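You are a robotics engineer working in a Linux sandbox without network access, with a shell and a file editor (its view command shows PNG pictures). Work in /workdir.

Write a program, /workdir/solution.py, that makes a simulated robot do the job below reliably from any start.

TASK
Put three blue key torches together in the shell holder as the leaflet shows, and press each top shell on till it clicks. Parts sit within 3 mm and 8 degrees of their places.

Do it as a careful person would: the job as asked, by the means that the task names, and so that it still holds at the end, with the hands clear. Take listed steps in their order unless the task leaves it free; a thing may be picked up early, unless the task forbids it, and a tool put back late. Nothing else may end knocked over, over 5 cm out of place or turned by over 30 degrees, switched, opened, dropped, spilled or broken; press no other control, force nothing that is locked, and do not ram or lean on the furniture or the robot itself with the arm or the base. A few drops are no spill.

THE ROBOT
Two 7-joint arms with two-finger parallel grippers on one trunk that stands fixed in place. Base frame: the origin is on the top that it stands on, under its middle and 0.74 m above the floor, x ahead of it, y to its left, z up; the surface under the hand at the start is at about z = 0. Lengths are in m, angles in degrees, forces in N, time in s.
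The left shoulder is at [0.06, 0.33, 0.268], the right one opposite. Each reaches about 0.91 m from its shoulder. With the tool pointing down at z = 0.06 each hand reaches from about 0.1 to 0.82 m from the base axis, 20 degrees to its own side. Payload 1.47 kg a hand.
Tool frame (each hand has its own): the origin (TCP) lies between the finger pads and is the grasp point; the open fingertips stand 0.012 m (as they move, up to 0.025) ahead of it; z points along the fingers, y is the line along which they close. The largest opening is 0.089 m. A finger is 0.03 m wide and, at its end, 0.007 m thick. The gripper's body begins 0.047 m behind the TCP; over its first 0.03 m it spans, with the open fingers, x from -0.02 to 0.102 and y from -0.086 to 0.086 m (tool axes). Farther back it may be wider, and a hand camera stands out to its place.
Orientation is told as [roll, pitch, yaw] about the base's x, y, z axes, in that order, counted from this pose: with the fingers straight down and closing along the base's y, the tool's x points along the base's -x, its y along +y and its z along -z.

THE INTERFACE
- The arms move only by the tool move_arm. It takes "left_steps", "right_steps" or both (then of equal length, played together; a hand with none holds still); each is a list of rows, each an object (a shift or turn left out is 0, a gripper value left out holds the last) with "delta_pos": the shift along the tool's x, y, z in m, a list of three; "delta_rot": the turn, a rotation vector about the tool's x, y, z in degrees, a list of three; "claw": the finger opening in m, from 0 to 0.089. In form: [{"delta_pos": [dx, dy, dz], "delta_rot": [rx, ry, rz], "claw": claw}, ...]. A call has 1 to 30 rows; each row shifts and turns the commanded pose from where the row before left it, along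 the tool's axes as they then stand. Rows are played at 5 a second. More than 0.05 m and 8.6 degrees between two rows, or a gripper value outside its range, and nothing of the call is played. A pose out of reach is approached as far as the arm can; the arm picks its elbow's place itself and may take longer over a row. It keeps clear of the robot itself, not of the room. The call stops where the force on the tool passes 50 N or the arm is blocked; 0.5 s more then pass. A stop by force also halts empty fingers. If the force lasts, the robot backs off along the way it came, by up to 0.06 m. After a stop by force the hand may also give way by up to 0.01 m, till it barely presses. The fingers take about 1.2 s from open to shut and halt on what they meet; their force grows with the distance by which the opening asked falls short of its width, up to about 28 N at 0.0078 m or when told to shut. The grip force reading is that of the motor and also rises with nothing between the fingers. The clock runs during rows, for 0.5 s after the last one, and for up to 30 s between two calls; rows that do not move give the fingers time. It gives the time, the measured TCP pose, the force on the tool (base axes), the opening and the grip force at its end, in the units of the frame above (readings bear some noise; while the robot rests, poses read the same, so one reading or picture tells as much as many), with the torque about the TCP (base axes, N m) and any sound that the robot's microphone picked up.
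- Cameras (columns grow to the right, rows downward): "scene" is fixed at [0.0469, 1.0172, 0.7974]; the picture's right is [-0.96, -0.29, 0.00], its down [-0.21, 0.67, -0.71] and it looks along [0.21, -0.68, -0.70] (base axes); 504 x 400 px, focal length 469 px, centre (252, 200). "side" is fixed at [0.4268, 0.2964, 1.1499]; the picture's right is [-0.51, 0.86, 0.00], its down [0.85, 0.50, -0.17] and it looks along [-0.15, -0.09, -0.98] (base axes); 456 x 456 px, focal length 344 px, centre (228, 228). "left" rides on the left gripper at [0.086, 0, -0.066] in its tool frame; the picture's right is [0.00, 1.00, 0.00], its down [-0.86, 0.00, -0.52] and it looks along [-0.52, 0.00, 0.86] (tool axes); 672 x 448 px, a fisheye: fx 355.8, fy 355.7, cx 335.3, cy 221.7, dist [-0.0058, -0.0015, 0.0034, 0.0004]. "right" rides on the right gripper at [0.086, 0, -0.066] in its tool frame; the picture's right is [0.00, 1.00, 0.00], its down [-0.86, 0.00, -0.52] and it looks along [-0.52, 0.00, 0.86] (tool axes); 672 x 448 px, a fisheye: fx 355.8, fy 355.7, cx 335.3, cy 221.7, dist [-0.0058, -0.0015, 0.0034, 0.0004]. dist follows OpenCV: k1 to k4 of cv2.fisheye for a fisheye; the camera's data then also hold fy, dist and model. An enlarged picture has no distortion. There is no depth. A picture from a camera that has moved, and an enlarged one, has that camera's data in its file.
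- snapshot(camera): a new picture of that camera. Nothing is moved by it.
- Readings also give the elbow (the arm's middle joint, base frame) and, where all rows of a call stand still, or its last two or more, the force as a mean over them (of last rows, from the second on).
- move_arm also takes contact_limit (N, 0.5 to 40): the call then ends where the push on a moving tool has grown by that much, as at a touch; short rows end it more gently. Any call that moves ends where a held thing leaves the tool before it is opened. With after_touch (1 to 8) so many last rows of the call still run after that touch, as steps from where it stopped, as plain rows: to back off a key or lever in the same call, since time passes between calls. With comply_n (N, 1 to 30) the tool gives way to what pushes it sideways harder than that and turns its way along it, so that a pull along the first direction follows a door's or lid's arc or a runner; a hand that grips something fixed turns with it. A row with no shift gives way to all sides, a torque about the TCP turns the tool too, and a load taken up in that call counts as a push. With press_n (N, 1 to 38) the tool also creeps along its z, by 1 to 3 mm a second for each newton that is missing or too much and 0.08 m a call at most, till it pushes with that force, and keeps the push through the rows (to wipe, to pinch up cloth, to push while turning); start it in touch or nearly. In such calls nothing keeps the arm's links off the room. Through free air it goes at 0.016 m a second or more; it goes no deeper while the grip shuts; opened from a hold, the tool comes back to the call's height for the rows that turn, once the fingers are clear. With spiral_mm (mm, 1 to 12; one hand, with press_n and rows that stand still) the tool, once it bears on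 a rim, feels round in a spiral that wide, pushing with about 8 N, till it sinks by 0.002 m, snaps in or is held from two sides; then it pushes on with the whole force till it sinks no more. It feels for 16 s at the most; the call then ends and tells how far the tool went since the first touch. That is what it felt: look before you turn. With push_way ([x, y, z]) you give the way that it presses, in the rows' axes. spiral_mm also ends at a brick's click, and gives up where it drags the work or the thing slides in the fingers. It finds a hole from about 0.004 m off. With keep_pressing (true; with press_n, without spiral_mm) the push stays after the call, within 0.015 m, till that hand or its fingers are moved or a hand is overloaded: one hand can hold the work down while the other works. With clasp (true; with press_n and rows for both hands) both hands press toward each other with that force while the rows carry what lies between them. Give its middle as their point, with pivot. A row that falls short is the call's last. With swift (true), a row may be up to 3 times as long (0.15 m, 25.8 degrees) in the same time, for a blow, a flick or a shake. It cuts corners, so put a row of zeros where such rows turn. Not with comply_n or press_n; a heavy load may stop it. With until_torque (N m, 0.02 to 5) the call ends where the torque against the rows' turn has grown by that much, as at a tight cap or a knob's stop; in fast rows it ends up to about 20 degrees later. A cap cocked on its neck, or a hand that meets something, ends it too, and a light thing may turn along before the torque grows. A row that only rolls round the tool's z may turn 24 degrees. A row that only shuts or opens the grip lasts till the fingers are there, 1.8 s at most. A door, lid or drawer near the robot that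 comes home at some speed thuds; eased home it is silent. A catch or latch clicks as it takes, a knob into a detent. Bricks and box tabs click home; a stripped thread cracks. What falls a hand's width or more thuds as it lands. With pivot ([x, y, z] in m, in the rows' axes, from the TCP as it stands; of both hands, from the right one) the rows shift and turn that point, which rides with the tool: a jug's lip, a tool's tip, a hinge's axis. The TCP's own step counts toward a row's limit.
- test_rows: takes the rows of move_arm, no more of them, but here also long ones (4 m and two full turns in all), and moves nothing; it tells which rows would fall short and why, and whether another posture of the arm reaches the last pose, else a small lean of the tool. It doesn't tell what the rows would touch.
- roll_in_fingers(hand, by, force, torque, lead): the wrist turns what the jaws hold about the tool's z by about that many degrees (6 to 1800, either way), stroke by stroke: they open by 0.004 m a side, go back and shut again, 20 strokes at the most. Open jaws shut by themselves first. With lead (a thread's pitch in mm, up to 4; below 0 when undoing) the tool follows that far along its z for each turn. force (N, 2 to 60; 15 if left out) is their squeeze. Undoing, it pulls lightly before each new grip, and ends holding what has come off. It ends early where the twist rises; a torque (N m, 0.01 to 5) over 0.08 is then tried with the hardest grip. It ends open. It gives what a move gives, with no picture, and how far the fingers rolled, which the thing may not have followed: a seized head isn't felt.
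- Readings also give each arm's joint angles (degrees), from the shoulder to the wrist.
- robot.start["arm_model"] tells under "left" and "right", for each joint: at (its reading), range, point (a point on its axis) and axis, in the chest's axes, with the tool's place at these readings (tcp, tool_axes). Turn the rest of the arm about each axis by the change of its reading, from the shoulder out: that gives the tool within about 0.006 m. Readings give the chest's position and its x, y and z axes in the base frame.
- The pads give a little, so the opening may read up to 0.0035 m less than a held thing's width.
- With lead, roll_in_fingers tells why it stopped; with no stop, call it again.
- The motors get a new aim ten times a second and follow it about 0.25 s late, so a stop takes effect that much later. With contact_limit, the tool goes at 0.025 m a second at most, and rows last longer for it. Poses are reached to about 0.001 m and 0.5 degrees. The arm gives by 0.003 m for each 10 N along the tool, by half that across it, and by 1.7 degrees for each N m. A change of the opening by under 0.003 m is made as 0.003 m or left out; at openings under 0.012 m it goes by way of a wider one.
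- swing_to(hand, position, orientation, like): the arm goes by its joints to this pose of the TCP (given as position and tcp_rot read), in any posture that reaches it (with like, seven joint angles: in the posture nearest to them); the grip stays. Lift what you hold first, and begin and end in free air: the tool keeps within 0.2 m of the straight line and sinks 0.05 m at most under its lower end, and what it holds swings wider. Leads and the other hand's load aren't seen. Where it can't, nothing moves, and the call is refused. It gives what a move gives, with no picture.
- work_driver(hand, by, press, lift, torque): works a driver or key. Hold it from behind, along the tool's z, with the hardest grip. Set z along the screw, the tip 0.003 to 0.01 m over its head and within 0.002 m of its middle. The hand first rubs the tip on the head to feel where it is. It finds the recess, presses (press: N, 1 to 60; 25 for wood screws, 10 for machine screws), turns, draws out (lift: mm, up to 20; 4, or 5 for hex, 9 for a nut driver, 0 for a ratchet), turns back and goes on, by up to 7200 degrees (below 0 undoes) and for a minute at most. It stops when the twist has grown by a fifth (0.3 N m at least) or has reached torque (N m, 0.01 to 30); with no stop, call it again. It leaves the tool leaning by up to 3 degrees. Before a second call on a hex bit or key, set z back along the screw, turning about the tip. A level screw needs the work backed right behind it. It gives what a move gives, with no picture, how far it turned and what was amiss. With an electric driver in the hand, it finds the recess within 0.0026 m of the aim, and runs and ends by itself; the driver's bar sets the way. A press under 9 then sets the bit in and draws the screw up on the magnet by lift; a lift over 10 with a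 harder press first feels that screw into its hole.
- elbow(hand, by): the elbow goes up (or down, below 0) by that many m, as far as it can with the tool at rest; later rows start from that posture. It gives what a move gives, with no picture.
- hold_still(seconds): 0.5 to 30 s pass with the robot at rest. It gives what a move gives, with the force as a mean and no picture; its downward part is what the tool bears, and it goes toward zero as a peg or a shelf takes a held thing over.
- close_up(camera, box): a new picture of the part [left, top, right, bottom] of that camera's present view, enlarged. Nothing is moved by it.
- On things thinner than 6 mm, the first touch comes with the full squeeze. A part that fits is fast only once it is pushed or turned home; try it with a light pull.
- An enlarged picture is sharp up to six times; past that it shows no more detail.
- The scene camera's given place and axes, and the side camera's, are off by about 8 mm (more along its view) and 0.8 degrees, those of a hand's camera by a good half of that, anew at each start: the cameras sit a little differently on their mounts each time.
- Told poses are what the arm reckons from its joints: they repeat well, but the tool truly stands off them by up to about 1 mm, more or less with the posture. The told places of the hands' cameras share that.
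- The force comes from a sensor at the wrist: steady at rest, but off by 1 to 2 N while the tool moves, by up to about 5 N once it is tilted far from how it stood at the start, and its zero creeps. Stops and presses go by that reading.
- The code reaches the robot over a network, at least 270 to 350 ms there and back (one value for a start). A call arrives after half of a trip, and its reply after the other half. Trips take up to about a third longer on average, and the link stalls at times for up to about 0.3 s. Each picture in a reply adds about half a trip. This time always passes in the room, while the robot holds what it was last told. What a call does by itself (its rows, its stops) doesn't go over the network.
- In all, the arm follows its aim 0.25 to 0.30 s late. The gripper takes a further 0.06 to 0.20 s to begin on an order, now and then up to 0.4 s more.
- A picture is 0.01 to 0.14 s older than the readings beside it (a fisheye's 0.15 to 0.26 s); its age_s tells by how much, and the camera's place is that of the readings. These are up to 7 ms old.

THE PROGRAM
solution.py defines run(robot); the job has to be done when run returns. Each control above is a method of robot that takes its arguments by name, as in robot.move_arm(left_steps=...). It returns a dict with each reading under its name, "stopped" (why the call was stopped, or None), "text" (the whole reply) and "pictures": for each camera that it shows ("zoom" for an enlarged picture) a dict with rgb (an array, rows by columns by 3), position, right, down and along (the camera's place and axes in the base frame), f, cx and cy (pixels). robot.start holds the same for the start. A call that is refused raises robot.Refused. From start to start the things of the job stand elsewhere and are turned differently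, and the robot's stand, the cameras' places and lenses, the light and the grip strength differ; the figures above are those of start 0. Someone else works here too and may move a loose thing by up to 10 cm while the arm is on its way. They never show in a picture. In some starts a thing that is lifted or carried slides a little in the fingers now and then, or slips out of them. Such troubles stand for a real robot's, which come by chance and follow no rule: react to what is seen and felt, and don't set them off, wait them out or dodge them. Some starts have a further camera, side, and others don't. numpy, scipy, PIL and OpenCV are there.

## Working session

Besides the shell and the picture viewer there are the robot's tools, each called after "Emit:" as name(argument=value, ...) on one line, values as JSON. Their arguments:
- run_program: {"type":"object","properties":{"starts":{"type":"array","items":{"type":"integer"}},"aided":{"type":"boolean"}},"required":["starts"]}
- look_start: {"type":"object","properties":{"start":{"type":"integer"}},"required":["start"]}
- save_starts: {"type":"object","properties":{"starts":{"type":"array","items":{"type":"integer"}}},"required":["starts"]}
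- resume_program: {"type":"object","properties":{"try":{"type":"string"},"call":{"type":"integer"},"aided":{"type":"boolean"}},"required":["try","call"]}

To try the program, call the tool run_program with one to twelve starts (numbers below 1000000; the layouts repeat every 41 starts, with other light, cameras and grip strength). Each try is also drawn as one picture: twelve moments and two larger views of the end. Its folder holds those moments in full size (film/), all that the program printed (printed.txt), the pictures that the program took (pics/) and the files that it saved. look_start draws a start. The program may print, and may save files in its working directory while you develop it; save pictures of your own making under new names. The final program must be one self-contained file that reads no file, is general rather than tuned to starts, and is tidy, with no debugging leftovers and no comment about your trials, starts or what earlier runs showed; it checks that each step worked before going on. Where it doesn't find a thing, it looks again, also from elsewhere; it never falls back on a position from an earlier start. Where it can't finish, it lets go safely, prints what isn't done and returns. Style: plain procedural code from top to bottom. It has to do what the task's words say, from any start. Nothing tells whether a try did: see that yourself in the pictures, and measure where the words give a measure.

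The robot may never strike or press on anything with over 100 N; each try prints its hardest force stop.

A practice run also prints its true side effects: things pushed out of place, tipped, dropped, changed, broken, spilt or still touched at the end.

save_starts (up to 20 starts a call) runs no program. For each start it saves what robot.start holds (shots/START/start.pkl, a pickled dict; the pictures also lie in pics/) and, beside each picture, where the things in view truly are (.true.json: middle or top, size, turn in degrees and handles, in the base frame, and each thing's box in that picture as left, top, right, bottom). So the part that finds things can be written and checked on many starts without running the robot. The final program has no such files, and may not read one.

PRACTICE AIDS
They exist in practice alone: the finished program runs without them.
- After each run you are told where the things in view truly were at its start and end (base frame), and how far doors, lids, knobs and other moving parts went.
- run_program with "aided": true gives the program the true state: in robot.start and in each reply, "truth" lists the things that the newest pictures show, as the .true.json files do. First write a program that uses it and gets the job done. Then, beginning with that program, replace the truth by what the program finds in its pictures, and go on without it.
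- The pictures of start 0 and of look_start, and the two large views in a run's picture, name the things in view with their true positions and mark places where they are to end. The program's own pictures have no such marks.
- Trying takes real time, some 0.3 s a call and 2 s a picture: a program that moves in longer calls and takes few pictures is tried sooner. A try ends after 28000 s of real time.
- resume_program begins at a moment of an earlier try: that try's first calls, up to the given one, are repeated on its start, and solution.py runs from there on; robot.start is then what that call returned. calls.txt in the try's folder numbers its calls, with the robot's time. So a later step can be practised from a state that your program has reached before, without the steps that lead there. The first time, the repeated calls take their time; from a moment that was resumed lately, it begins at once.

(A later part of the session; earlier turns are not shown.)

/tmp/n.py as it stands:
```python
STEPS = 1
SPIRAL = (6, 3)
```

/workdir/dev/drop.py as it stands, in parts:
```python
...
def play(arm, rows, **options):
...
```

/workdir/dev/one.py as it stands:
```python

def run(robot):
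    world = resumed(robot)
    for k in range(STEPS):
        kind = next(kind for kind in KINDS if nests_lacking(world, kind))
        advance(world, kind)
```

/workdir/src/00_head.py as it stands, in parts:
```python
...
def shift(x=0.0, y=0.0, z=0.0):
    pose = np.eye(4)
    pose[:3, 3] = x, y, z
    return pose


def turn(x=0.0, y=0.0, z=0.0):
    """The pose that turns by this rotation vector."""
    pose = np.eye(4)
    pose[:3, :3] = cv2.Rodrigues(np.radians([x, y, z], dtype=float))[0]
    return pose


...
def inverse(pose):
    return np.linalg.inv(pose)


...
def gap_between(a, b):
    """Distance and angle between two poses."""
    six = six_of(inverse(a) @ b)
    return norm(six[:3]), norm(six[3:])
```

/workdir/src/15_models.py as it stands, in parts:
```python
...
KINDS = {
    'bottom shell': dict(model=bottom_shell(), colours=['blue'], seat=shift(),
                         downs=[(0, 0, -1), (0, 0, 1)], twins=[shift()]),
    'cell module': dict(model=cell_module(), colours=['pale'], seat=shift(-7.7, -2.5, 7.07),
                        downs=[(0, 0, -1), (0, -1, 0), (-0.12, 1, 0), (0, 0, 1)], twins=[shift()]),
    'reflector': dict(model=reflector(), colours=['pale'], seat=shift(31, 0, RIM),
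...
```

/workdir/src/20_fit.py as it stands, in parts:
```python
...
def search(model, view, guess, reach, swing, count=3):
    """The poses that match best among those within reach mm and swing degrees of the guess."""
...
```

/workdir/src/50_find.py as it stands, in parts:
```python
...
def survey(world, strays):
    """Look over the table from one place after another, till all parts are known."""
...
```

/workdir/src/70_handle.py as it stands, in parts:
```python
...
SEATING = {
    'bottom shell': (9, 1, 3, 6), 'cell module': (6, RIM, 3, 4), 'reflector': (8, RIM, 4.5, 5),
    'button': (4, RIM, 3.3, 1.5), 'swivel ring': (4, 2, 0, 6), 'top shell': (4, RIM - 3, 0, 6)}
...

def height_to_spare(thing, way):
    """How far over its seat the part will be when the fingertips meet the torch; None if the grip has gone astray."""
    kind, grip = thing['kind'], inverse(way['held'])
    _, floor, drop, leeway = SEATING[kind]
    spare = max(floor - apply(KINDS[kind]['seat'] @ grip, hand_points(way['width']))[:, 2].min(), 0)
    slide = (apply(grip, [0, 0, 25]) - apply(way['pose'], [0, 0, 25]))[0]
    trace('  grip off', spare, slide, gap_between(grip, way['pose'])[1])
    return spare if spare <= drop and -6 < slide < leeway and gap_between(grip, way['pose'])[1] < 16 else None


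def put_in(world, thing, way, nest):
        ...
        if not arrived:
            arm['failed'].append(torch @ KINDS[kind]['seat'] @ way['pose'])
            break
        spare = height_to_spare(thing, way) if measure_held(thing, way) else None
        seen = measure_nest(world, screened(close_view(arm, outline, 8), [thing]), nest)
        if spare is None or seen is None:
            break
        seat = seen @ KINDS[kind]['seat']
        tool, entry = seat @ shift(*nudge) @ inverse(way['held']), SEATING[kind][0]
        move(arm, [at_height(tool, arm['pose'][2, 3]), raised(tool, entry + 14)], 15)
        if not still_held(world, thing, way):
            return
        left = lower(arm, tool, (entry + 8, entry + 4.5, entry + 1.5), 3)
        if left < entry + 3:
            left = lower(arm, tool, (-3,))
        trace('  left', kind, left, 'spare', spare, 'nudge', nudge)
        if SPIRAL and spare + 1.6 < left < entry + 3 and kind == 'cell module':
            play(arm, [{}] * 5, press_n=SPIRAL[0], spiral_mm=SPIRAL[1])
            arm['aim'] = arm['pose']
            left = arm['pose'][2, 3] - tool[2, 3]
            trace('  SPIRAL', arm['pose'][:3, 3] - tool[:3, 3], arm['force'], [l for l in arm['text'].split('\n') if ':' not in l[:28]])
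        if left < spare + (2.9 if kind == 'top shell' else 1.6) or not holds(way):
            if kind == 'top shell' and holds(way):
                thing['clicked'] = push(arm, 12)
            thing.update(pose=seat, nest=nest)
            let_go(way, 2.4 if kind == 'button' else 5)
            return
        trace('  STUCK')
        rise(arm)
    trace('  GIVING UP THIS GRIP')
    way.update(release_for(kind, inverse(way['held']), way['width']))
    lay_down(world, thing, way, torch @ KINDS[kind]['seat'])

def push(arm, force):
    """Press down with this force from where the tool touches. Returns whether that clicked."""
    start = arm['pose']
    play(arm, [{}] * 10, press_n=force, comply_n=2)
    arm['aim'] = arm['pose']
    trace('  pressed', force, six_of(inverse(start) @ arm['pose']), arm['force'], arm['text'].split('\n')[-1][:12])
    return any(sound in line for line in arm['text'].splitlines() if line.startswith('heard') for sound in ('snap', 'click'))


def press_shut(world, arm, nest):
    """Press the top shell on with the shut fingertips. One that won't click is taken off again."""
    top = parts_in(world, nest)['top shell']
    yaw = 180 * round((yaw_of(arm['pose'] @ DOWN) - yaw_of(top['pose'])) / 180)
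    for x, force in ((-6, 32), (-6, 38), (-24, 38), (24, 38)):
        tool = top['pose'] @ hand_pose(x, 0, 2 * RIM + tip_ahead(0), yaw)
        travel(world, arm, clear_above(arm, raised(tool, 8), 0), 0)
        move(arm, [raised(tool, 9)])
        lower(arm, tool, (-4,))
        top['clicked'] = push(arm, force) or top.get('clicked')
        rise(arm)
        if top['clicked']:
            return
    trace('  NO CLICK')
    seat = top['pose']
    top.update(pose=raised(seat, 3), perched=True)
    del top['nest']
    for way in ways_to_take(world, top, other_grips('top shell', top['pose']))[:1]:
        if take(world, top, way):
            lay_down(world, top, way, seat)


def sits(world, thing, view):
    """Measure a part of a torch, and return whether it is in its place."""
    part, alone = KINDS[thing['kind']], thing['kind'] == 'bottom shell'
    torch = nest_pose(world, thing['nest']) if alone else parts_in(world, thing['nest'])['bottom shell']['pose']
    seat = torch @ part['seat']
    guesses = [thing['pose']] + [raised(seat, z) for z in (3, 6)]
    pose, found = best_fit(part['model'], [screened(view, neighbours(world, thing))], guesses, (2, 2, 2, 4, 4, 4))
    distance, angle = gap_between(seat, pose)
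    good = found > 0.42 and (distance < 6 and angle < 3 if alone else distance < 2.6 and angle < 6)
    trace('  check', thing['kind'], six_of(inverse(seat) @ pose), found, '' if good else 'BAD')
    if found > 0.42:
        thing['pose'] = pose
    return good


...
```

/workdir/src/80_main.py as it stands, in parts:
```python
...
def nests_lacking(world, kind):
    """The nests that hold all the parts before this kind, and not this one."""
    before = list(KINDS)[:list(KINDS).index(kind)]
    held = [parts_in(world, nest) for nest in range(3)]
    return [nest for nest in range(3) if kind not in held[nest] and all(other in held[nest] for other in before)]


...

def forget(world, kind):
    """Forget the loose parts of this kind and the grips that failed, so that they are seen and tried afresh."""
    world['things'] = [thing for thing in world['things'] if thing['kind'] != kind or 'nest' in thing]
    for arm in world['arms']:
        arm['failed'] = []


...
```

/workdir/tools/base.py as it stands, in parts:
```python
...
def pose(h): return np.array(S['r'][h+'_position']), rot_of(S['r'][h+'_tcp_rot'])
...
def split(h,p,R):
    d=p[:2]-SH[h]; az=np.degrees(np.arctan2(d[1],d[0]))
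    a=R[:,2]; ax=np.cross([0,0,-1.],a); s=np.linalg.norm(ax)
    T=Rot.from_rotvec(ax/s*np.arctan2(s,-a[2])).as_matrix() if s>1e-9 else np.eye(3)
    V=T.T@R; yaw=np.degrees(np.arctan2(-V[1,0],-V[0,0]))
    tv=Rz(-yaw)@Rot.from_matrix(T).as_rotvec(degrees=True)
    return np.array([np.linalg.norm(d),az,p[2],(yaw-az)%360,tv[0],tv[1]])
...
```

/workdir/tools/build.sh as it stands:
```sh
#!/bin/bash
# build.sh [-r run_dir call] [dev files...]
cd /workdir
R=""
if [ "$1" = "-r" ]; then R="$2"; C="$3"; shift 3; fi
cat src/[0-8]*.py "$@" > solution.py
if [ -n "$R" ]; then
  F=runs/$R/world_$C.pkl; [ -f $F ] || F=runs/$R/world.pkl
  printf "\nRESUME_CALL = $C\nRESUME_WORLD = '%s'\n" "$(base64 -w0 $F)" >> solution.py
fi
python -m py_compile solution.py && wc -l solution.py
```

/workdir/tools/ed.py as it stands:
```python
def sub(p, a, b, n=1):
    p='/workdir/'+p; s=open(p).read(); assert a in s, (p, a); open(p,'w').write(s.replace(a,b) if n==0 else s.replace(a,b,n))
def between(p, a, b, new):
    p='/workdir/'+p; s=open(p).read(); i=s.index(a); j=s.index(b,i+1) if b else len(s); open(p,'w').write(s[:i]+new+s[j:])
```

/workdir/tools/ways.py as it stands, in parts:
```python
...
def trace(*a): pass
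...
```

```bash
cd /workdir; cat src/45_room.py; grep -n "held\|swivel ring to\|gripped\|check swivel\|left swivel" runs/033_start9/log.txt | sed -n '/swivel ring to/,$p' | cut -c1-200 | head -40
```

```text
# ------------------------------------------------------------------ where a hand can go

HIGH = 330.0
CARRY = 48.0
# The places of the arms' feet and of the camera's post, and their radii at some heights.
POSTS = [((60, 330), (15, 45, 330, 400), (58, 69, 71, 0)), ((60, -330), (15, 45, 330, 400), (58, 69, 71, 0)),
         ((0, 0), (25, 35, 105, 115), (48, 30, 30, 10))]
# The least and the greatest radius of the wrist, and the least height, on one way round after another.
DETOURS = [(250, 400, 0), (250, 330, 0), (250, 260, 0), (340, 340, 0), (250, 330, 200), (340, 340, 200),
           (250, 330, HIGH), (400, 400, HIGH)]


@lru_cache
def hand_points(gap):
    """Points that outline the fingers, the gripper's body and the camera, in the tool's frame."""
    tip, half, knuckle = tip_ahead(gap), gap / 2, 53 + 0.4 * gap
    finger = np.vstack([grid((-15.5, 15.5), (half, half + 7), (tip - 38, tip)),
                        grid((-9, 9), (half + 14, half + 14), (tip - 38, tip - 9)),
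                        grid((-18, 18), (half + 28, half + 28), (tip - 42, tip - 42)),
                        grid((-18, 18), (knuckle, knuckle), (tip - 85, tip - 55))])
    wrist = [wire(circle(48, 12), z)[0] for z in (-80, -150, -220, -290)]
    return np.vstack([finger, finger * [1, -1, 1], grid((75, 110), (-22, 22), (-58, -58)),
                      grid((112, 112), (-22, 22), (-100, -100)), grid((-56, -56), (-20, 20), (-78, -78))] + wrist)


def room_left(world, points):
    """How far these points keep from the leaflet, the arms' feet, the camera's post and its bracket."""
    x, y, z = np.moveaxis(points, -1, 0)
    gaps = [norm(points[..., :2] - place) - np.interp(z, heights, radii) for place, heights, radii in POSTS]
    gaps.append(np.max([np.abs(x) - 73, np.abs(y) - 26, np.abs(z - 99) - 8], 0))
    if world['leaflet'] is not None:
        x, y, z = np.moveaxis(apply(inverse(world['leaflet']), points), -1, 0)
        gaps.append(np.max([0.5 * z - 0.866 * x, np.abs(y) - 212, z - 265, x - 190], 0))
    return np.min(gaps, 0).min(-1)


def from_post(pose):
    """The level step to this pose from the nearest foot or post."""
    return min((pose[:2, 3] - place for place, _, _ in POSTS), key=norm)


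def in_reach(arm, pose, margin=0.0):
    """Whether the arm's links and its last joint allow this pose."""
    wrist = apply(pose, WRIST) - arm['shoulder']
    along = wrist @ pose[:3, 2]
    across = norm(wrist - along * pose[:3, 2])
    radius, bearing, _, twist, *_ = polar(arm, pose)
    aside = np.degrees(np.arcsin(abs(cross2(wrist, pose[:3, 2])) / radius))
    return (135 + margin < np.hypot(along, across - 76) < 634 - margin
            and radius > (184 + margin if wrist[2] < 130 else 120)
            and norm(wrist[:2] + 2 * arm['shoulder'][:2] * [0, 1]) > 200 + margin
            and abs(twist - 180) < 170 - margin - max(aside - 10, 0)
            and norm(wrist[:2] + arm['shoulder'][:2]) > 70
            and (-92 if radius > 280 else -125) < bearing * arm['side'] < 135)


def side_limited(arm, bearing, inward, outward):
    return arm['side'] * np.clip(arm['side'] * bearing, inward, outward)


def route(world, arm, goal, height, gap):
    """Poses by which the hand gets to the goal, all of it above this height, round the leaflet or over it."""
    points = np.vstack([hand_points(gap), arm['load']])
    height += max(pose[2, 3] - apply(pose, points)[:, 2].min() for pose in (arm['pose'], goal))
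    ends = [at_height(pose, max(pose[2, 3], height)) for pose in (arm['pose'], goal)]
    a, b = (polar(arm, pose) for pose in ends)
    least = min(8, *(room_left(world, apply(pose, points)) - 2 for pose in ends))
    ways = [[]]
    for near, far, level in DETOURS:
        ways.append([unpolar(arm, np.clip(p[0], near, far), side_limited(arm, p[1], -75, 135), max(p[2], level), *p[3:])
                     for p in (a, b)])
    ways.append([at_height(pose, HIGH) for pose in ends])
    for way in ways:
        goals = [ends[0]] + way + [ends[1]]
        if all(room_left(world, apply(pose, points)) > least for pose in path(arm, goals[1:], 20, ends[0])):
            break
    return [pose for pose, last in zip(goals + [goal], [arm['pose']] + goals) if sum(gap_between(pose, last)) > 0.01]


def withdraw(world, arm):
    """Draw the hand in, and then bring it upright, high over the table. Returns whether it is up there."""
    away = from_post(arm['pose'])
    if norm(away) < 135:
        move(arm, [shift(*25 * away / norm(away), 2) @ arm['pose']], 10)
    radius, bearing, height, twist, *lean = polar(arm, arm['pose'])
    for goal in (unpolar(arm, min(radius, 420), bearing, height, twist, *lean),
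                 unpolar(arm, 330, side_limited(arm, bearing, -55, 110), HIGH, twist)):
        move(arm, route(world, arm, goal, CARRY, arm['gap']))
    return arm['pose'][2, 3] > HIGH - 30


def unwind(world, arm, goal):
    """The elbow drifts aside as the arm moves. Bring it upright, with the hand high and turned as for the goal."""
    _, bearing, _, twist, *_ = polar(arm, goal)
    side, bearing = arm['side'], side_limited(arm, bearing, -55, 110)
    pose = unpolar(arm, 330, bearing, HIGH, twist)
    if not withdraw(world, arm):
        return
    try:
        note(arm, arm['robot'].swing_to(hand=arm['hand'], position=(pose[:3, 3] / 1000).tolist(),
                                        orientation=[0.0, 0.0, float(yaw_of(pose @ DOWN))],
                                        like=np.r_[-side * bearing, -29, 0, 127, 0, 82, side * (twist - 180)].tolist()))
    except arm['robot'].Refused as refusal:
        trace('  SWING REFUSED', refusal)
        return
    arm['aim'] = arm['pose']


def make_way(world, arm):
    for other in world['arms']:
        if other is not arm and not other['parked']:
            park(world, other)


def travel(world, arm, goal, claw=None, step=40.0):
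    """Take the hand to the goal, after the other one has made way. Returns whether it got there."""
    make_way(world, arm)
    arm['parked'] = False
    gap = max(arm['gap'], claw or 0)
    stopped = move(arm, route(world, arm, goal, CARRY, gap) or [goal], step, claw)
    aside = abs(arm['joints'][2]) > (55 if in_reach(arm, at_height(goal, goal[2, 3] - 50), 15) else 25)
    if stopped == FELL_SHORT or (aside and not len(arm['load'])):
        trace('  unwind', arm['hand'], stopped, arm['joints'], polar(arm, goal))
        unwind(world, arm, goal)
        stopped = move(arm, route(world, arm, goal, CARRY, gap) or [goal], step, claw)
    if stopped:
        trace('  FELL SHORT', arm['hand'], polar(arm, goal), arm['joints'], gap_between(arm['pose'], goal), stopped)
    return not stopped


def park(world, arm):
    """Take the hand out of the other one's way."""
    goal = unpolar(arm, 330, 80 * arm['side'], HIGH, 180)
    withdraw(world, arm)
    if move(arm, route(world, arm, goal, CARRY, arm['gap'])):
        trace('  PARK FELL SHORT', arm['joints'])
        unwind(world, arm, goal)
        move(arm, route(world, arm, goal, CARRY, arm['gap']))
    arm['parked'] = True


def drawn_back(pose, height):
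    """A tool pose this much higher. A tool that leans far rises a little and then goes back along its fingers.

    Beside a foot, whose margin bulges upward, it backs away more flatly at first.
    """
    if height < 5 or pose[2, 2] < -0.93:
        return raised(pose, height)
    flatter = min(height - 5, 9) * (norm(from_post(pose)) < 135)
    return raised(pose @ shift(z=(height - 5 + flatter) / pose[2, 2]), 5 - flatter)


def clear_above(arm, pose, gap):
    """This pose, drawn back till the hand and its load are over all that lies on the table."""
    return drawn_back(pose, CARRY + 1 - apply(pose, np.vstack([hand_points(gap), arm['load']]))[:, 2].min())


def aimed(arm, target, distance, yaw, pitch):
    """The tool's pose from which the camera looks straight at the target."""
    pose = hand_pose(0, 0, 0, yaw, pitch)
    return shift(*target - apply(pose @ arm['eye'], [0, 0, distance])) @ pose


def lookout(world, arm, target, distance, twist, pitch):
    """A pose, as near to this one as the arm and the room allow, from which the camera sees the target."""
    bearing = polar(arm, shift(*target) @ DOWN)[1]
    for pull in (0, 40, -40, 80, -80, 120, -120, 160, -160, 200, -200, 240, 280, 320, 360):
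        for farther in (0, 60, 120):
            aim = target - apply(turn(z=bearing), [pull, 0, 0])
            pose = aimed(arm, aim, distance + farther + 0.6 * abs(pull), bearing + twist, pitch)
            points = apply(pose, hand_points(WIDEST))
            if in_reach(arm, pose, 10) and room_left(world, points) > 15 and points[:, 2].min() > CARRY:
                return pose
    return arm['pose']


def clearance(points, tool, width, gap):
    """How far the points keep from a hand that comes in along its fingers and shuts them from the gap to the width."""
    x, y, z = apply(inverse(tool), points).T
    y, back = np.abs(y), tip_ahead(width) - z
    blocks = [(np.abs(x) - 15.5, y - gap / 2 - 7, width / 2 - y, -back),
              (np.abs(x) - 9, y - gap / 2 - 14, width / 2 - y, 9 - back),
              (np.abs(x) - 18, y - gap / 2 - 28, 42 - back), (np.abs(x) - 18, y - 0.4 * gap - 53, 55 - back),
              (np.abs(x - 28) - 84, y - 22, z + 58)]
    return min(np.max(sides, 0).min(initial=np.inf) for sides in blocks)
377:swivel ring to 0 left price 0.0 
381:  gripped -0.24 28.8 [-2.08 -1.11  0.27] [-0.34 -0.29 -0.24]
382:[142]   held [-0.6  -0.26  0.81 12.35  3.06  0.01] 0.76 gap 28.0
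387:  left swivel ring -0.63 spare 0 nudge (0, 0)
393:  check swivel ring [-1.87 -0.32  3.87  0.78 -0.32  0.19] 0.09 BAD
395:[146]   check swivel ring [ -0.38   1.39   1.19  -5.2   -2.18 -10.04] 0.14 BAD
397:[148]   check swivel ring [  1.2    0.77  -3.42 -17.52 -10.17  -6.52] 0.17 BAD
400:swivel ring to 0 left price 0.0 
468:swivel ring to 0 left price 0.0 
472:  gripped -0.72 28.8 [-2.45 -0.24 -0.2 ] [-0.38 -0.69 -0.52]
473:[176]   held [ 0.21 -0.57  0.24 -0.22 -0.06  0.27] 0.75 gap 28.8
477:  left swivel ring 7.53 spare 0 nudge (0, 0)
479:[178]   held [-0.01  0.   -0.04 -0.01  0.72 -0.02] 0.76 gap 28.8
484:  left swivel ring 6.68 spare 0 nudge (0, 0.5)
486:[180]   held [-0.02  0.   -0.02 -0.02  0.07  0.02] 0.75 gap 28.8
491:  left swivel ring 1.71 spare 0 nudge (0, -0.5)
493:[182]   held [ 0.02 -0.    0.02 -0.   -0.03  0.01] 0.76 gap 28.8
502:swivel ring to 0 left price 0.14 
506:  gripped -0.06 28.8 [-2.52 -0.52 -0.33] [ 0.29 -0.41  0.04]
507:[185]   held [-0.21 -0.32  0.27 -0.33 -0.11 -0.03] 0.74 gap 28.8
516:swivel ring to 0 left price 0.3 
520:  gripped 1.5 28.8 [-2.23 -0.32 -0.27] [-0.92  0.27  1.2 ]
521:[188]   held [ 0.57  0.3   0.54 -0.13 -0.81 -0.43] 0.77 gap 28.8
530:swivel ring to 0 left price 0.3 
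534:  gripped 1.13 28.8 [-2.44 -0.39 -0.37] [-0.09  0.48  0.78]
535:[191]   held [ 0.43  0.47  0.25  0.19 -0.06 -0.78] 0.76 gap 28.8
544:swivel ring to 0 left price 0.3 
548:  gripped 1.42 28.8 [-2.55 -0.19 -0.1 ] [-0.73  0.05  1.09]
549:[194]   held [ 0.51  0.1   0.47  0.24 -0.91 -0.19] 0.78 gap 28.8
558:swivel ring to 0 left price 0.3 
562:  gripped 1.19 28.8 [-2.57 -0.01 -0.22] [-0.07 -0.76  1.04]
563:[197]   held [ 0.29 -0.48  0.41 -0.34  0.01  0.78] 0.75 gap 28.8
572:swivel ring to 0 left price 0.3 
576:  gripped 1.44 28.8 [-2.72  0.   -0.4 ] [-0.61 -0.02  1.35]
577:[200]   held [-0.22  0.06  0.55 -0.1  -0.92 -0.26] 0.78 gap 28.8
586:swivel ring to 0 left price 0.3 
590:  gripped 1.07 28.8 [-2.67  0.3  -0.07] [ 0.23 -0.02  0.94]
591:[203]   held [ 0.58 -0.1   0.24  0.45 -0.23 -0.22] 0.76 gap 28.8
600:swivel ring to 0 left price 0.3 
605:  gripped 1.61 28.8 [-2.66  0.1  -0.04] [-0.22 -0.48  1.49]
```

```bash
cd /workdir; cat > /tmp/e.py <<'EOF'
exec(open('tools/ed.py').read())
p='src/70_handle.py'
sub(p, """        if SPIRAL and spare + 1.6 < left < entry + 3 and kind == 'cell module':
            play(arm, [{}] * 5, press_n=SPIRAL[0], spiral_mm=SPIRAL[1])
            arm['aim'] = arm['pose']
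            left = arm['pose'][2, 3] - tool[2, 3]
            trace('  SPIRAL', arm['pose'][:3, 3] - tool[:3, 3], arm['force'], [l for l in arm['text'].split('\\n') if ':' not in l[:28]])
""", """        if kind == 'cell module' and spare + 1.6 < left < entry + 3:
            push(arm, 6, spiral_mm=3)
            left = arm['pose'][2, 3] - tool[2, 3]
            trace('  SPIRAL', arm['pose'][:3, 3] - tool[:3, 3], arm['force'], [l for l in arm['text'].split('\\n') if ':' not in l[:28]])
""")
sub(p, "push(arm, 12)", "push(arm, 12, comply_n=2)")
sub(p, "push(arm, force) or", "push(arm, force, comply_n=2) or")
sub(p, "def push(arm, force):", "def push(arm, force, **manner):")
sub(p, "press_n=force, comply_n=2)", "press_n=force, **manner)")
sub(p, """def height_to_spare(thing, way):""", """def unrolled(kind, pose):
    \"\"\"A pose in a part's frame, less its roll about the torch's axis if the part may turn freely about that.\"\"\"
    return turn(x=-np.degrees(np.arctan(pose[2, 1] / pose[1, 1])) * (kind in ('reflector', 'swivel ring'))) @ pose


def height_to_spare(thing, way):""")
sub(p, """    kind, grip = thing['kind'], inverse(way['held'])
    _, floor, drop, leeway = SEATING[kind]
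""", """    kind, grip = thing['kind'], unrolled(thing['kind'], inverse(way['held']))
    _, floor, drop, leeway = SEATING[kind]
    askew = kind != 'reflector' and abs(way['held'][1, 2]) > 0.09
""")
sub(p, "    return spare if spare <= drop and -6 < slide < leeway and gap_between(grip, way['pose'])[1] < 16 else None",
       "    return None if askew or spare > drop or not -6 < slide < leeway or gap_between(grip, way['pose'])[1] > 16 else spare")
sub(p, "seat @ shift(*nudge) @ inverse(way['held']), SEATING", "seat @ shift(*nudge) @ unrolled(kind, inverse(way['held'])), SEATING")
sub(p, "    distance, angle = gap_between(seat, pose)\n", "    distance, angle = gap_between(shift(), unrolled(thing['kind'], inverse(seat) @ pose))\n")
EOF
python /tmp/e.py; grep -h " held \[" runs/03[0-3]*/log.txt runs/02[5-9]*/log.txt | python -c "
import sys,re,numpy as np
R=[]
for l in sys.stdin:
    m=re.search(r'held \[([^\]]*)\] ([\d.]+) gap ([\d.]+)',l)
    if m: R.append([float(x) for x in m.group(1).split()]+[float(m.group(2)),float(m.group(3))])
R=np.array(R);print(len(R))
np.set_printoptions(suppress=True,linewidth=200)
print(R[np.abs(R[:,3])>3.5])
"
```

```text
228
[[ 1.62 -1.03  0.56 -7.74 -0.45 -0.41  0.73 41.6 ]
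 [-0.08 -0.63 -0.73 -6.    0.29 -0.61  0.68 42.3 ]
 [-0.6  -0.26  0.81 12.35  3.06  0.01  0.76 28.  ]
 [ 0.2   0.07 -1.32 -7.4  -0.13 -0.5   0.75 41.6 ]
 [ 0.59 -1.95 -1.04 -8.03  0.13 -0.71  0.68 42.  ]]
```

```bash
cd /workdir; cat > /tmp/e.py <<'EOF'
exec(open('tools/ed.py').read())
p='src/70_handle.py'
sub(p, "askew = kind != 'reflector' and abs(", "askew = kind == 'swivel ring' and abs(")
EOF
python /tmp/e.py; echo "STEPS=3" > /tmp/n.py; tools/build.sh -r 033_start9 529 dev/log.py /tmp/n.py dev/one.py; cat runs/033_start9/calls.txt | sed -n '528,556p' | cut -c1-160
```

```text
1897 solution.py
528 1386.5 s move_arm
529 1386.8 s close_up
530 1395.6 s move_arm
531 1396.0 s close_up
532 1399.2 s move_arm
533 1401.1 s move_arm
534 1402.6 s move_arm
535 1404.1 s move_arm
536 1406.3 s move_arm
537 1408.0 s move_arm
538 1410.2 s move_arm
539 1410.6 s close_up
540 1411.6 s close_up
541 1415.7 s move_arm
542 1417.2 s move_arm
543 1418.5 s move_arm
544 1420.7 s move_arm
545 1422.8 s move_arm
546 1424.4 s move_arm
547 1426.0 s move_arm
548 1427.9 s move_arm
549 1428.2 s close_up
550 1435.8 s move_arm
551 1436.1 s close_up
552 1437.7 s close_up
553 1441.6 s move_arm
554 1442.0 s close_up
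555 1443.7 s close_up
556 1449.2 s move_arm
```

Emit:
resume_program(try="033_start9", call=529, aided=true)

```text
start 9: the program ran to its end; ended at 2548 s after 282 calls; force stops 0; side effects: none; picture: runs/047_start9/film.png
truly, at the start (base frame, m): bottom shell middle [0.004, 0.502, 0.01], turned -165.0 degrees; cell module middle [0.315, 0.596, 0.009], turned 79.0 degrees; lamp reflector middle [0.068, 0.035, 0.012], turned -37.0 degrees; large button middle [0.439, 0.47, 0.004], turned 18.0 degrees; swivel ring middle [0.227, 0.009, 0.013], turned 4.0 degrees; bottom shell middle [0.246, 0.476, 0.01], turned 3.0 degrees; cell module middle [0.438, 0.359, 0.009], turned 16.0 degrees; lamp reflector middle [0.171, 0.089, 0.011], turned -55.0 degrees; swivel ring middle [0.231, -0.047, 0.013], turned 4.0 degrees; bottom shell middle [0.377, 0.483, 0.01], turned 90.0 degrees; cell module middle [0.431, 0.252, 0.009], turned 152.0 degrees; lamp reflector middle [0.195, 0.167, 0.012], turned -137.0 degrees; large button middle [0.097, 0.469, 0.004], turned -10.0 degrees; swivel ring middle [0.235, -0.103, 0.013], turned 4.0 degrees; top shell middle [0.395, 0.0, 0.008], turned -16.0 degrees; top shell middle [0.451, -0.145, 0.008], turned 161.0 degrees
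truly, at the end (base frame, m): bottom shell middle [0.335, 0.302, 0.018], turned 1.0 degrees; cell module middle [0.327, 0.136, 0.024], turned 1.0 degrees; lamp reflector middle [0.053, 0.023, 0.011], turned -61.0 degrees; large button middle [0.342, 0.155, 0.024], turned -38.0 degrees; swivel ring middle [0.227, 0.009, 0.013], turned 4.0 degrees; bottom shell middle [0.335, 0.222, 0.018], turned 1.0 degrees; cell module middle [0.327, 0.296, 0.024], turned 0.0 degrees; lamp reflector middle [0.366, 0.219, 0.024], turned 1.0 degrees; swivel ring middle [0.231, -0.047, 0.013], turned 4.0 degrees; bottom shell middle [0.335, 0.142, 0.018], turned 1.0 degrees; cell module middle [0.328, 0.216, 0.024], turned 1.0 degrees; lamp reflector middle [0.366, 0.139, 0.024], turned 1.0 degrees; large button middle [0.343, 0.235, 0.024], turned -39.0 degrees; swivel ring middle [0.235, -0.103, 0.013], turned 4.0 degrees; top shell middle [0.395, 0.0, 0.008], turned -16.0 degrees; top shell middle [0.451, -0.145, 0.008], turned 161.0 degrees
```

```bash
cd /workdir; cut -c1-220 runs/047_start9/log.txt | head -70; grep -n "reflector to\|NO WAY\|saved" runs/033_start9/log.txt | sed -n 1,60p | tr '\n' ';' | cut -c1-1500
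```

```text
[0] [1] [2] [3] [4]    confirm [370.88 224.43  14.87  58.61  75.58 -57.35] 0.19 0.22 rise 0.33 turned 14.2
   confirm [323.71 212.7   38.49  19.9    3.76  91.88] 0.23 0.22 rise 3.08 turned 6.18
   confirm [ 371.02  224.53   13.9  -118.39   17.21  117.43] 0.2 0.22 rise 1.11 turned 13.57
   confirm [322.36 215.03  48.87  -2.79 -25.4  -87.15] 0.24 0.2 rise -9.67 turned 8.44
   confirm [ 370.71  224.38   15.83 -112.     27.91  110.67] 0.2 0.22 rise -0.57 turned 11.46
hunt reflector [324.74 219.87  18.  ] 45 [(0.02), (0.2), (0.04), (0.15), (0.08)] [323.73 212.78  41.57  19.9    3.76  91.88]
   confirm [358.22 218.36  40.3    0.35 -69.65   1.46] 0.24 0.14 rise -5.58 turned 3.01
   confirm [359.15 220.94  52.77 -40.14 -68.04 -49.1 ] 0.22 0.14 rise -1.46 turned 6.75
   confirm [370.88 224.43  14.87  58.61  75.58 -57.35] 0.19 0.22 rise 0.33 turned 14.2
   confirm [323.71 212.7   38.49  19.9    3.76  91.88] 0.23 0.22 rise 3.08 turned 6.18
   confirm [ 371.02  224.53   13.9  -118.39   17.21  117.43] 0.2 0.22 rise 1.11 turned 13.57
hunt reflector [324.74 219.87  18.  ] 45 [(0.19), (0.02), (0.2), (0.04)] [323.73 212.78  41.57  19.9    3.76  91.88]
[5] [6] [7]    confirm [319.08 294.5   18.17  38.13 -74.1   27.38] 0.2 0.25 rise -3.07 turned 10.12
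   confirm [320.7  294.93  28.03 -54.9  -72.9  -48.01] 0.23 0.21 rise -0.34 turned 6.36
   confirm [320.23 294.54  18.21  23.75 -84.59  18.54] 0.22 0.25 rise -3.47 turned 7.04
   confirm [319.89 294.48  20.04 -56.7  -70.84 -51.67] 0.23 0.25 rise -5.23 turned 4.06
   confirm [320.26 294.53  18.95  14.6  -85.13  10.67] 0.21 0.22 rise 1.41 turned 10.33
hunt reflector [324.74 299.87  18.  ] 45 [(0.12), (0.19), (0.19), (0.24), (0.11)] [319.72 294.4   14.81 -56.7  -70.84 -51.67]
   confirm [320.88 297.81  22.39 -20.44  15.62 -88.82] 0.51 0.23 rise 7.94 turned 4.89
   confirm [319.08 294.5   18.17  38.13 -74.1   27.38] 0.2 0.25 rise -3.07 turned 10.12
   confirm [320.7  294.93  28.03 -54.9  -72.9  -48.01] 0.23 0.21 rise -0.34 turned 6.36
   confirm [320.23 294.54  18.21  23.75 -84.59  18.54] 0.22 0.25 rise -3.47 turned 7.04
   confirm [319.89 294.48  20.04 -56.7  -70.84 -51.67] 0.23 0.25 rise -5.23 turned 4.06
hunt reflector [324.74 299.87  18.  ] 45 [(0.37), (0.12), (0.19), (0.19), (0.24)] [321.1  297.81  30.33 -20.44  15.62 -88.82]
[8] [9] [10]    confirm [319.   133.94  16.29  34.17 -75.36  24.49] 0.25 0.22 rise -4.68 turned 9.04
   confirm [360.5  136.92  41.24 111.27 -18.63 100.48] 0.24 0.11 rise -1.74 turned 7.71
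   confirm [360.83 137.04  40.73  75.92 -52.25  75.38] 0.24 0.18 rise -13.01 turned 10.11
   confirm [360.87 137.1   40.69 -79.32 -68.95 -62.33] 0.24 0.15 rise -4.93 turned 6.69
   confirm [320.09 133.12  16.63 -50.99 -77.2  -43.63] 0.22 0.21 rise -2.19 turned 2.12
hunt reflector [324.74 139.87  18.  ] 45 [(0.15), (0.12), (0.11), (0.16), (0.21)] [320.04 133.07  14.44 -50.99 -77.2  -43.63]
   confirm [320.9  129.15  20.13 -16.54 -10.76  91.19] 0.47 0.23 rise 1.98 turned 2.63
   confirm [319.   133.94  16.29  34.17 -75.36  24.49] 0.25 0.22 rise -4.68 turned 9.04
   confirm [360.5  136.92  41.24 111.27 -18.63 100.48] 0.24 0.11 rise -1.74 turned 7.71
   confirm [360.83 137.04  40.73  75.92 -52.25  75.38] 0.24 0.18 rise -13.01 turned 10.11
   confirm [360.87 137.1   40.69 -79.32 -68.95 -62.33] 0.24 0.15 rise -4.93 turned 6.69
hunt reflector [324.74 139.87  18.  ] 45 [(0.35), (0.15), (0.12), (0.11), (0.16)] [320.94 129.23  22.11 -16.54 -10.76  91.19]
[11] [12] [13]    confirm [219.01   8.55  15.01 -31.03 -73.84 -27.35] 0.57 0.33 rise -7.96 turned 20.12
   confirm [219.02   8.57  14.98  10.94 -77.54   6.17] 0.58 0.29 rise -9.02 turned 12.38
   confirm [219.01   8.6   14.89  67.71 -65.43  52.12] 0.56 0.33 rise -7.98 turned 15.03
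   confirm [219.02   8.52  15.02  20.56 -76.75  14.27] 0.58 0.3 rise -8.68 turned 14.68
   confirm [218.99   8.53  14.85  77.18 -60.66  60.24] 0.56 0.34 rise -7.59 turned 15.54
hunt reflector [250.43  10.92  18.  ] 45 [] False
   confirm [219.01   8.55  15.01 -31.03 -73.84 -27.35] 0.57 0.33 rise -7.96 turned 20.12
   confirm [219.02   8.57  14.98  10.94 -77.54   6.17] 0.58 0.29 rise -9.02 turned 12.38
   confirm [218.99   8.55  14.89 -44.23 -70.51 -37.84] 0.56 0.33 rise -7.97 turned 14.74
   confirm [219.01   8.6   14.89  67.71 -65.43  52.12] 0.56 0.33 rise -7.98 turned 15.03
   confirm [219.02   8.52  15.02  20.56 -76.75  14.27] 0.58 0.3 rise -8.68 turned 14.68
hunt reflector [250.43  10.92  18.  ] 45 [] False
[14] [15] [16]    confirm [ 223.06  -46.8    15.03 -115.51  -24.52  -95.29] 0.56 0.32 rise -7.53 turned 12.86
   confirm [ 223.06  -46.77   15.12 -139.96    7.86 -112.79] 0.58 0.37 rise -8.78 turned 14.07
   confirm [223.08 -46.81  15.08  51.48 -72.43  36.95] 0.58 0.34 rise -7.0 turned 17.11
   confirm [ 222.71  -47.34   15.05 -101.99  -41.66  -80.18] 0.57 0.37 rise -7.6 turned 17.17
   confirm [223.04 -48.22  14.98  40.2  -70.32  38.03] 0.57 0.37 rise -7.0 turned 15.48
hunt reflector [254.7  -44.19  18.  ] 45 [(0.22), (0.26)] [222.03 -48.27   7.99  40.2  -70.32  38.03]
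   confirm [223.08 -46.84  15.06 -70.89 -58.45 -61.23] 0.57 0.37 rise -8.69 turned 12.65
   confirm [223.08 -46.75  15.16 -47.1  -68.21 -43.1 ] 0.58 0.34 rise -8.62 turned 13.98
   confirm [ 223.06  -46.8    15.03 -115.51  -24.52  -95.29] 0.56 0.32 rise -7.53 turned 12.86
   confirm [223.09 -46.75  15.09  70.7  -66.23  52.66] 0.57 0.31 rise -7.98 turned 16.77
   confirm [ 223.06  -46.77   15.12 -139.96    7.86 -112.79] 0.58 0.37 rise -8.78 turned 14.07
hunt reflector [254.7  -44.19  18.  ] 45 [] False
[17] [18] [19]    confirm [ 227.13 -103.87   14.87    0.12  -76.7     3.2 ] 0.59 0.31 rise -8.33 turned 14.63
   confirm [ 227.13 -103.89   14.88  120.35  -22.43   96.35] 0.58 0.37 rise -8.32 turned 14.17
   confirm [ 227.17 -103.98   14.96  101.39  -39.01   82.67] 0.6 0.26 rise -8.18 turned 10.24
   confirm [ 227.21 -104.01   14.95   57.2   -64.64   49.23] 0.59 0.37 rise -8.33 turned 18.03
   confirm [ 227.13 -103.88   14.94   24.9   -74.04   22.83] 0.59 0.37 rise -8.34 turned 14.07
hunt reflector [259.36 -99.32  18.  ] 45 [] False
   confirm [ 227.13 -103.87   14.87    0.12  -76.7     3.2 ] 0.59 0.31 rise -8.33 turned 14.63
   confirm [ 227.13 -103.89   14.88  120.35  -22.43   96.35] 0.58 0.37 rise -8.32 turned 14.17
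   confirm [ 227.17 -103.98   14.96  101.39  -39.01   82.67] 0.6 0.26 rise -8.18 turned 10.24
   confirm [ 227.21 -104.01   14.95   57.2   -64.64   49.23] 0.59 0.37 rise -8.33 turned 18.03
62:=== saved at call 95 cpu 50.59;77:=== saved at call 115 cpu 55.82;92:=== saved at call 137 cpu 61.27;102:=== saved at call 153 cpu 63.81;117:=== saved at call 173 cpu 69.09;132:=== saved at call 193 cpu 71.9;148:=== saved at call 221 cpu 74.92;158:=== saved at call 239 cpu 75.69;173:=== saved at call 259 cpu 78.61;174:reflector to 0 right price 1.0 ;190:=== saved at call 286 cpu 83.87;191:reflector to 1 right price 1.0 ;206:=== saved at call 306 cpu 89.1;207:reflector to 2 right price 9.45 relay;214:=== saved at call 317 cpu 90.47;215:reflector to 2 left price 11.1 relay;222:=== saved at call 332 cpu 92.05;223:reflector to 2 right price 13.96 relay;230:=== saved at call 348 cpu 93.61;231:reflector to 2 left price 14.97 relay;237:=== saved at call 359 cpu 94.98;238:reflector to 2 left price 6.19 relay;245:=== saved at call 368 cpu 96.56;246:reflector to 2 right price 6.76 relay;248:=== saved at call 374 cpu 98.24;249:NO WAY reflector;332:NO WAY reflector;349:=== saved at call 493 cpu 343.73;359:=== saved at call 508 cpu 344.62;376:=== saved at call 529 cpu 350.49;399:=== saved at call 555 cpu 362.19;467:=== saved at call 606 cpu 674.04;501:=== saved at call 651 cpu 681.99;515:=== saved at call 668 cpu 685.1;529:=== saved at call 686 cpu 688.28;543:=== saved at call 704 cpu 691.37;557:=== saved at call 722 cpu 694.37;571:=== saved at call 740 cpu 697.48;585:=== saved at call 758 cpu 700.47;599:=== saved at call 776 cpu 703.33;614:=== saved at call 797 cpu 706.11;
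```

```bash
cd /workdir; cat > /tmp/e.py <<'EOF'
exec(open('tools/ed.py').read())
p='src/80_main.py'
sub(p, """            forget(world, kind)
""", """            forget(world, kind)
            survey(world, True)
""")
p='dev/one.py'
sub(p, "kind = next(kind for kind in KINDS if nests_lacking(world, kind))", "kind = next(kind for kind in globals().get('ONLY', KINDS) if nests_lacking(world, kind))")
EOF
python /tmp/e.py; printf "STEPS=2\nONLY=['swivel ring']\n" > /tmp/n.py; tools/build.sh -r 033_start9 529 dev/log.py /tmp/n.py dev/one.py
```

```text
1899 solution.py
```

Emit:
resume_program(try="033_start9", call=529, aided=true)

```text
start 9: the program ran to its end; ended at 1462 s after 40 calls; force stops 0; side effects: none; picture: runs/048_start9/film.png
truly, at the start (base frame, m): bottom shell middle [0.004, 0.502, 0.01], turned -165.0 degrees; cell module middle [0.315, 0.596, 0.009], turned 79.0 degrees; lamp reflector middle [0.068, 0.035, 0.012], turned -37.0 degrees; large button middle [0.439, 0.47, 0.004], turned 18.0 degrees; swivel ring middle [0.227, 0.009, 0.013], turned 4.0 degrees; bottom shell middle [0.246, 0.476, 0.01], turned 3.0 degrees; cell module middle [0.438, 0.359, 0.009], turned 16.0 degrees; lamp reflector middle [0.171, 0.089, 0.011], turned -55.0 degrees; swivel ring middle [0.231, -0.047, 0.013], turned 4.0 degrees; bottom shell middle [0.377, 0.483, 0.01], turned 90.0 degrees; cell module middle [0.431, 0.252, 0.009], turned 152.0 degrees; lamp reflector middle [0.195, 0.167, 0.012], turned -137.0 degrees; large button middle [0.097, 0.469, 0.004], turned -10.0 degrees; swivel ring middle [0.235, -0.103, 0.013], turned 4.0 degrees; top shell middle [0.395, 0.0, 0.008], turned -16.0 degrees; top shell middle [0.451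, -0.145, 0.008], turned 161.0 degrees
truly, at the end (base frame, m): bottom shell middle [0.335, 0.302, 0.018], turned 1.0 degrees; cell module middle [0.327, 0.136, 0.024], turned 1.0 degrees; lamp reflector middle [0.053, 0.023, 0.011], turned -61.0 degrees; large button middle [0.342, 0.155, 0.024], turned -38.0 degrees; swivel ring middle [0.275, 0.139, 0.024], turned 1.0 degrees; bottom shell middle [0.335, 0.222, 0.018], turned 2.0 degrees; cell module middle [0.327, 0.296, 0.024], turned 0.0 degrees; lamp reflector middle [0.365, 0.22, 0.024], turned 2.0 degrees; swivel ring middle [0.231, -0.047, 0.013], turned 4.0 degrees; bottom shell middle [0.335, 0.142, 0.018], turned 1.0 degrees; cell module middle [0.327, 0.217, 0.024], turned 1.0 degrees; lamp reflector middle [0.366, 0.139, 0.024], turned 1.0 degrees; large button middle [0.342, 0.236, 0.024], turned -38.0 degrees; swivel ring middle [0.274, 0.219, 0.024], turned 1.0 degrees; top shell middle [0.395, 0.0, 0.008], turned -16.0 degrees; top shell middle [0.451, -0.145, 0.008], turned 161.0 degrees
```

```bash
cd /workdir; cut -c1-220 runs/048_start9/log.txt | head -70
```

```text
swivel ring to 0 left price 0.0 
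[0]   look swivel ring left [227.16   8.52  12.81  -0.21   0.22   4.1 ] moved [-0.59 -1.4   1.63  0.41 -0.67  1.24] [0.7, 0.69, 0.51]
    lower 5 [-0.26 -0.11  4.9 ] [-0.1  -0.23 -0.1 ] [-2.  -1.1  0.2] 42.0
    lower 0 [-0.36 -0.31  0.  ] [-0.1  -0.23 -0.1 ] [-2.2 -1.1  0.1] 42.0
  gripped 0.0 28.8 [-2.19 -1.02  0.15] [-0.36 -0.31  0.1 ]
[1]   held [-0.25 -0.24  0.26 -0.02 -0.1   0.69] 0.75 gap 28.8
  grip off 0 -0.03 1.1
[2]   nest 0 [ 0.05 -1.7   0.29 -0.26 -0.42  0.95] 0.71
    lower 5.5 [0.19 0.46 5.94] [-0.07  0.16  0.06] [-2.1 -1.  -0.1] 28.8
      >> stopped in row 6 (left hand): the force on the tool changed by as much as was asked; the commanded pose now lies on the row's line, as far along as the tool got []
    lower -3 [ 0.59 -0.04  0.14] [-0.07  0.16  0.06] [-2.2 -1.   0.4] 28.8
  left swivel ring 0.14 spare 0 nudge (0, 0)
  opened 34.7 [-2.25 -0.86  0.15]
[3]   nest 0 [ 0.27 -1.88  0.61 -0.15 -0.42  0.99] 0.67
  check button [ 0.09 -0.37 -0.13 -0.63  0.32 -0.74] 0.66 
  check reflector [ 1.19  0.15 -1.46  1.22  0.12  0.06] 0.68 
  check cell module [ 0.24 -0.26 -0.61 -0.19  0.13 -0.06] 0.85 
  check swivel ring [ 1.    0.03  0.12  2.23 -3.23 -0.36] 0.55 
=== saved at call 549 cpu 7.69
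swivel ring to 1 left price 0.0 
[4]   look swivel ring left [ 235.5  -103.49   12.86   -0.05    0.01    4.26] moved [-0.99 -1.88  1.08 -1.26  0.62 -0.51] [0.73, 0.73, 0.5]
    lower 5 [0.77 0.16 4.61] [-0.05  0.08  0.06] [-2.2 -0.9  0.2] 41.7
    lower 0 [-0.13 -0.34  0.61] [-0.05  0.08  0.06] [-2.4 -0.8  0.2] 41.7
  gripped 0.61 28.8 [-2.24 -0.81  0.31] [-0.23 -0.24  0.71]
[5]   held [-0.13 -0.21  0.27 -0.27  0.15  0.45] 0.73 gap 28.8
  grip off 0 -0.15 0.52
[6]   nest 1 [ 0.14 -1.67  0.39 -0.31 -0.5   1.01] 0.7
    lower 5.5 [0.23 0.45 5.43] [0.18 0.16 0.09] [-2.3 -0.9  0.1] 28.8
      >> stopped in row 6 (left hand): the force on the tool changed by as much as was asked; the commanded pose now lies on the row's line, as far along as the tool got []
    lower -3 [ 0.43  0.05 -0.07] [0.18 0.16 0.09] [-2.4 -0.6  0.9] 28.8
  left swivel ring -0.07 spare 0 nudge (0, 0)
  opened 34.7 [-2.59 -0.83  0.55]
[7]   nest 1 [-0.11 -0.97  0.38 -0.08 -0.44  1.9 ] 0.68
  check cell module [ 0.87  0.28 -0.87  0.05  0.   -0.39] 0.84 
  check swivel ring [ 0.96  0.26  0.36  1.76 -3.61 -1.38] 0.58 
  check reflector [ 0.69  0.06 -1.65  1.32 -0.32 -0.15] 0.63 
  check button [ 0.66  0.25 -0.75 -0.34 -0.21 -1.47] 0.58 
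=== saved at call 569 cpu 14.7
```

```bash
cd /workdir; for r in 033_start11 033_start13; do grep "saved at\| to [012] " runs/$r/log.txt | sed 's/=== saved at call //; s/ cpu.*//; s/ price.*//' | tr '\n' ';'; echo; done
cat > dev/regrip.py <<'EOF'

_height_to_spare = height_to_spare
def height_to_spare(thing, way):
    spare = _height_to_spare(thing, way)
    if not thing.get('forced'):
        thing['forced'] = True
        trace('  FORCED REGRIP')
        return None
    return spare
EOF
```

```text
86;bottom shell to 0 right;91;bottom shell to 0 left;114;bottom shell to 1 left;134;bottom shell to 2 left;148;bottom shell to 2 left;168;cell module to 0 left;191;cell module to 1 right;216;cell module to 2 right;235;cell module to 2 right;255;reflector to 0 right;275;reflector to 1 right;295;reflector to 2 left;314;reflector to 2 left;316;reflector to 2 left;336;button to 0 left;357;button to 1 left;378;button to 2 left;399;swivel ring to 0 left;419;swivel ring to 1 left;442;swivel ring to 2 left;462;top shell to 0 left;489;top shell to 1 right;526;top shell to 2 right;540;top shell to 2 left;559;top shell to 2 left;589;
78;bottom shell to 0 left;98;bottom shell to 1 left;118;bottom shell to 2 right;142;cell module to 0 right;162;cell module to 1 left;180;cell module to 1 left;201;cell module to 2 left;217;cell module to 2 left;285;cell module to 2 left;350;reflector to 0 left;370;reflector to 1 left;384;reflector to 1 left;404;reflector to 2 left;418;reflector to 2 left;438;button to 0 left;462;button to 1 left;483;button to 2 left;498;button to 2 right;526;swivel ring to 0 right;529;swivel ring to 0 right;549;swivel ring to 1 right;551;swivel ring to 1 right;571;swivel ring to 2 right;591;top shell to 0 right;618;top shell to 1 right;651;top shell to 2 right;669;top shell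 to 2 left;698;
```

```bash
cd /workdir; printf "STEPS=4\n" > /tmp/n.py; tools/build.sh -r 033_start11 399 dev/log.py /tmp/n.py dev/regrip.py dev/one.py
```

```text
1907 solution.py
```

Emit:
resume_program(try="033_start11", call=399, aided=true)

```text
start 11: the program ran to its end; ended at 973 s after 76 calls; force stops 0; side effects: none; picture: runs/049_start11/film.png
truly, at the start (base frame, m): bottom shell middle [0.234, 0.467, 0.01], turned 72.0 degrees; cell module middle [0.183, 0.171, 0.009], turned -156.0 degrees; lamp reflector middle [0.151, 0.012, 0.012], turned 23.0 degrees; large button middle [0.187, -0.038, 0.004], turned 169.0 degrees; swivel ring middle [0.247, -0.209, 0.013], turned 15.0 degrees; bottom shell middle [0.305, 0.283, 0.01], turned 116.0 degrees; cell module middle [0.436, 0.127, 0.009], turned -21.0 degrees; lamp reflector middle [0.065, -0.063, 0.012], turned 89.0 degrees; large button middle [0.428, -0.041, 0.004], turned -126.0 degrees; swivel ring middle [0.262, -0.263, 0.013], turned 15.0 degrees; bottom shell middle [0.333, 0.462, 0.01], turned 170.0 degrees; cell module middle [0.393, 0.207, 0.009], turned 120.0 degrees; lamp reflector middle [0.379, -0.143, 0.012], turned 13.0 degrees; large button middle [0.2, 0.012, 0.004], turned -117.0 degrees; swivel ring middle [0.276, -0.317, 0.013], turned 15.0 degrees; top shell middle [0.051, -0.163, 0.008], turned -97.0 degrees
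truly, at the end (base frame, m): bottom shell middle [0.335, 0.102, 0.018], turned 1.0 degrees; cell module middle [0.327, 0.097, 0.024], turned 1.0 degrees; lamp reflector middle [0.366, 0.019, 0.024], turned 1.0 degrees; large button middle [0.343, 0.035, 0.024], turned -39.0 degrees; swivel ring middle [0.191, -0.14, 0.003], turned 0.0 degrees; bottom shell middle [0.335, 0.022, 0.018], turned 1.0 degrees; cell module middle [0.327, 0.016, 0.024], turned 1.0 degrees; lamp reflector middle [0.366, 0.099, 0.024], turned 1.0 degrees; large button middle [0.343, 0.115, 0.024], turned -39.0 degrees; swivel ring middle [0.19, -0.02, 0.003], turned 45.0 degrees; bottom shell middle [0.335, -0.058, 0.018], turned 1.0 degrees; cell module middle [0.327, -0.063, 0.024], turned 1.0 degrees; lamp reflector middle [0.366, -0.061, 0.024], turned 2.0 degrees; large button middle [0.343, -0.045, 0.024], turned -37.0 degrees; swivel ring middle [0.274, -0.06, 0.024], turned 1.0 degrees; top shell middle [0.051, -0.163, 0.008], turned -97.0 degrees
```

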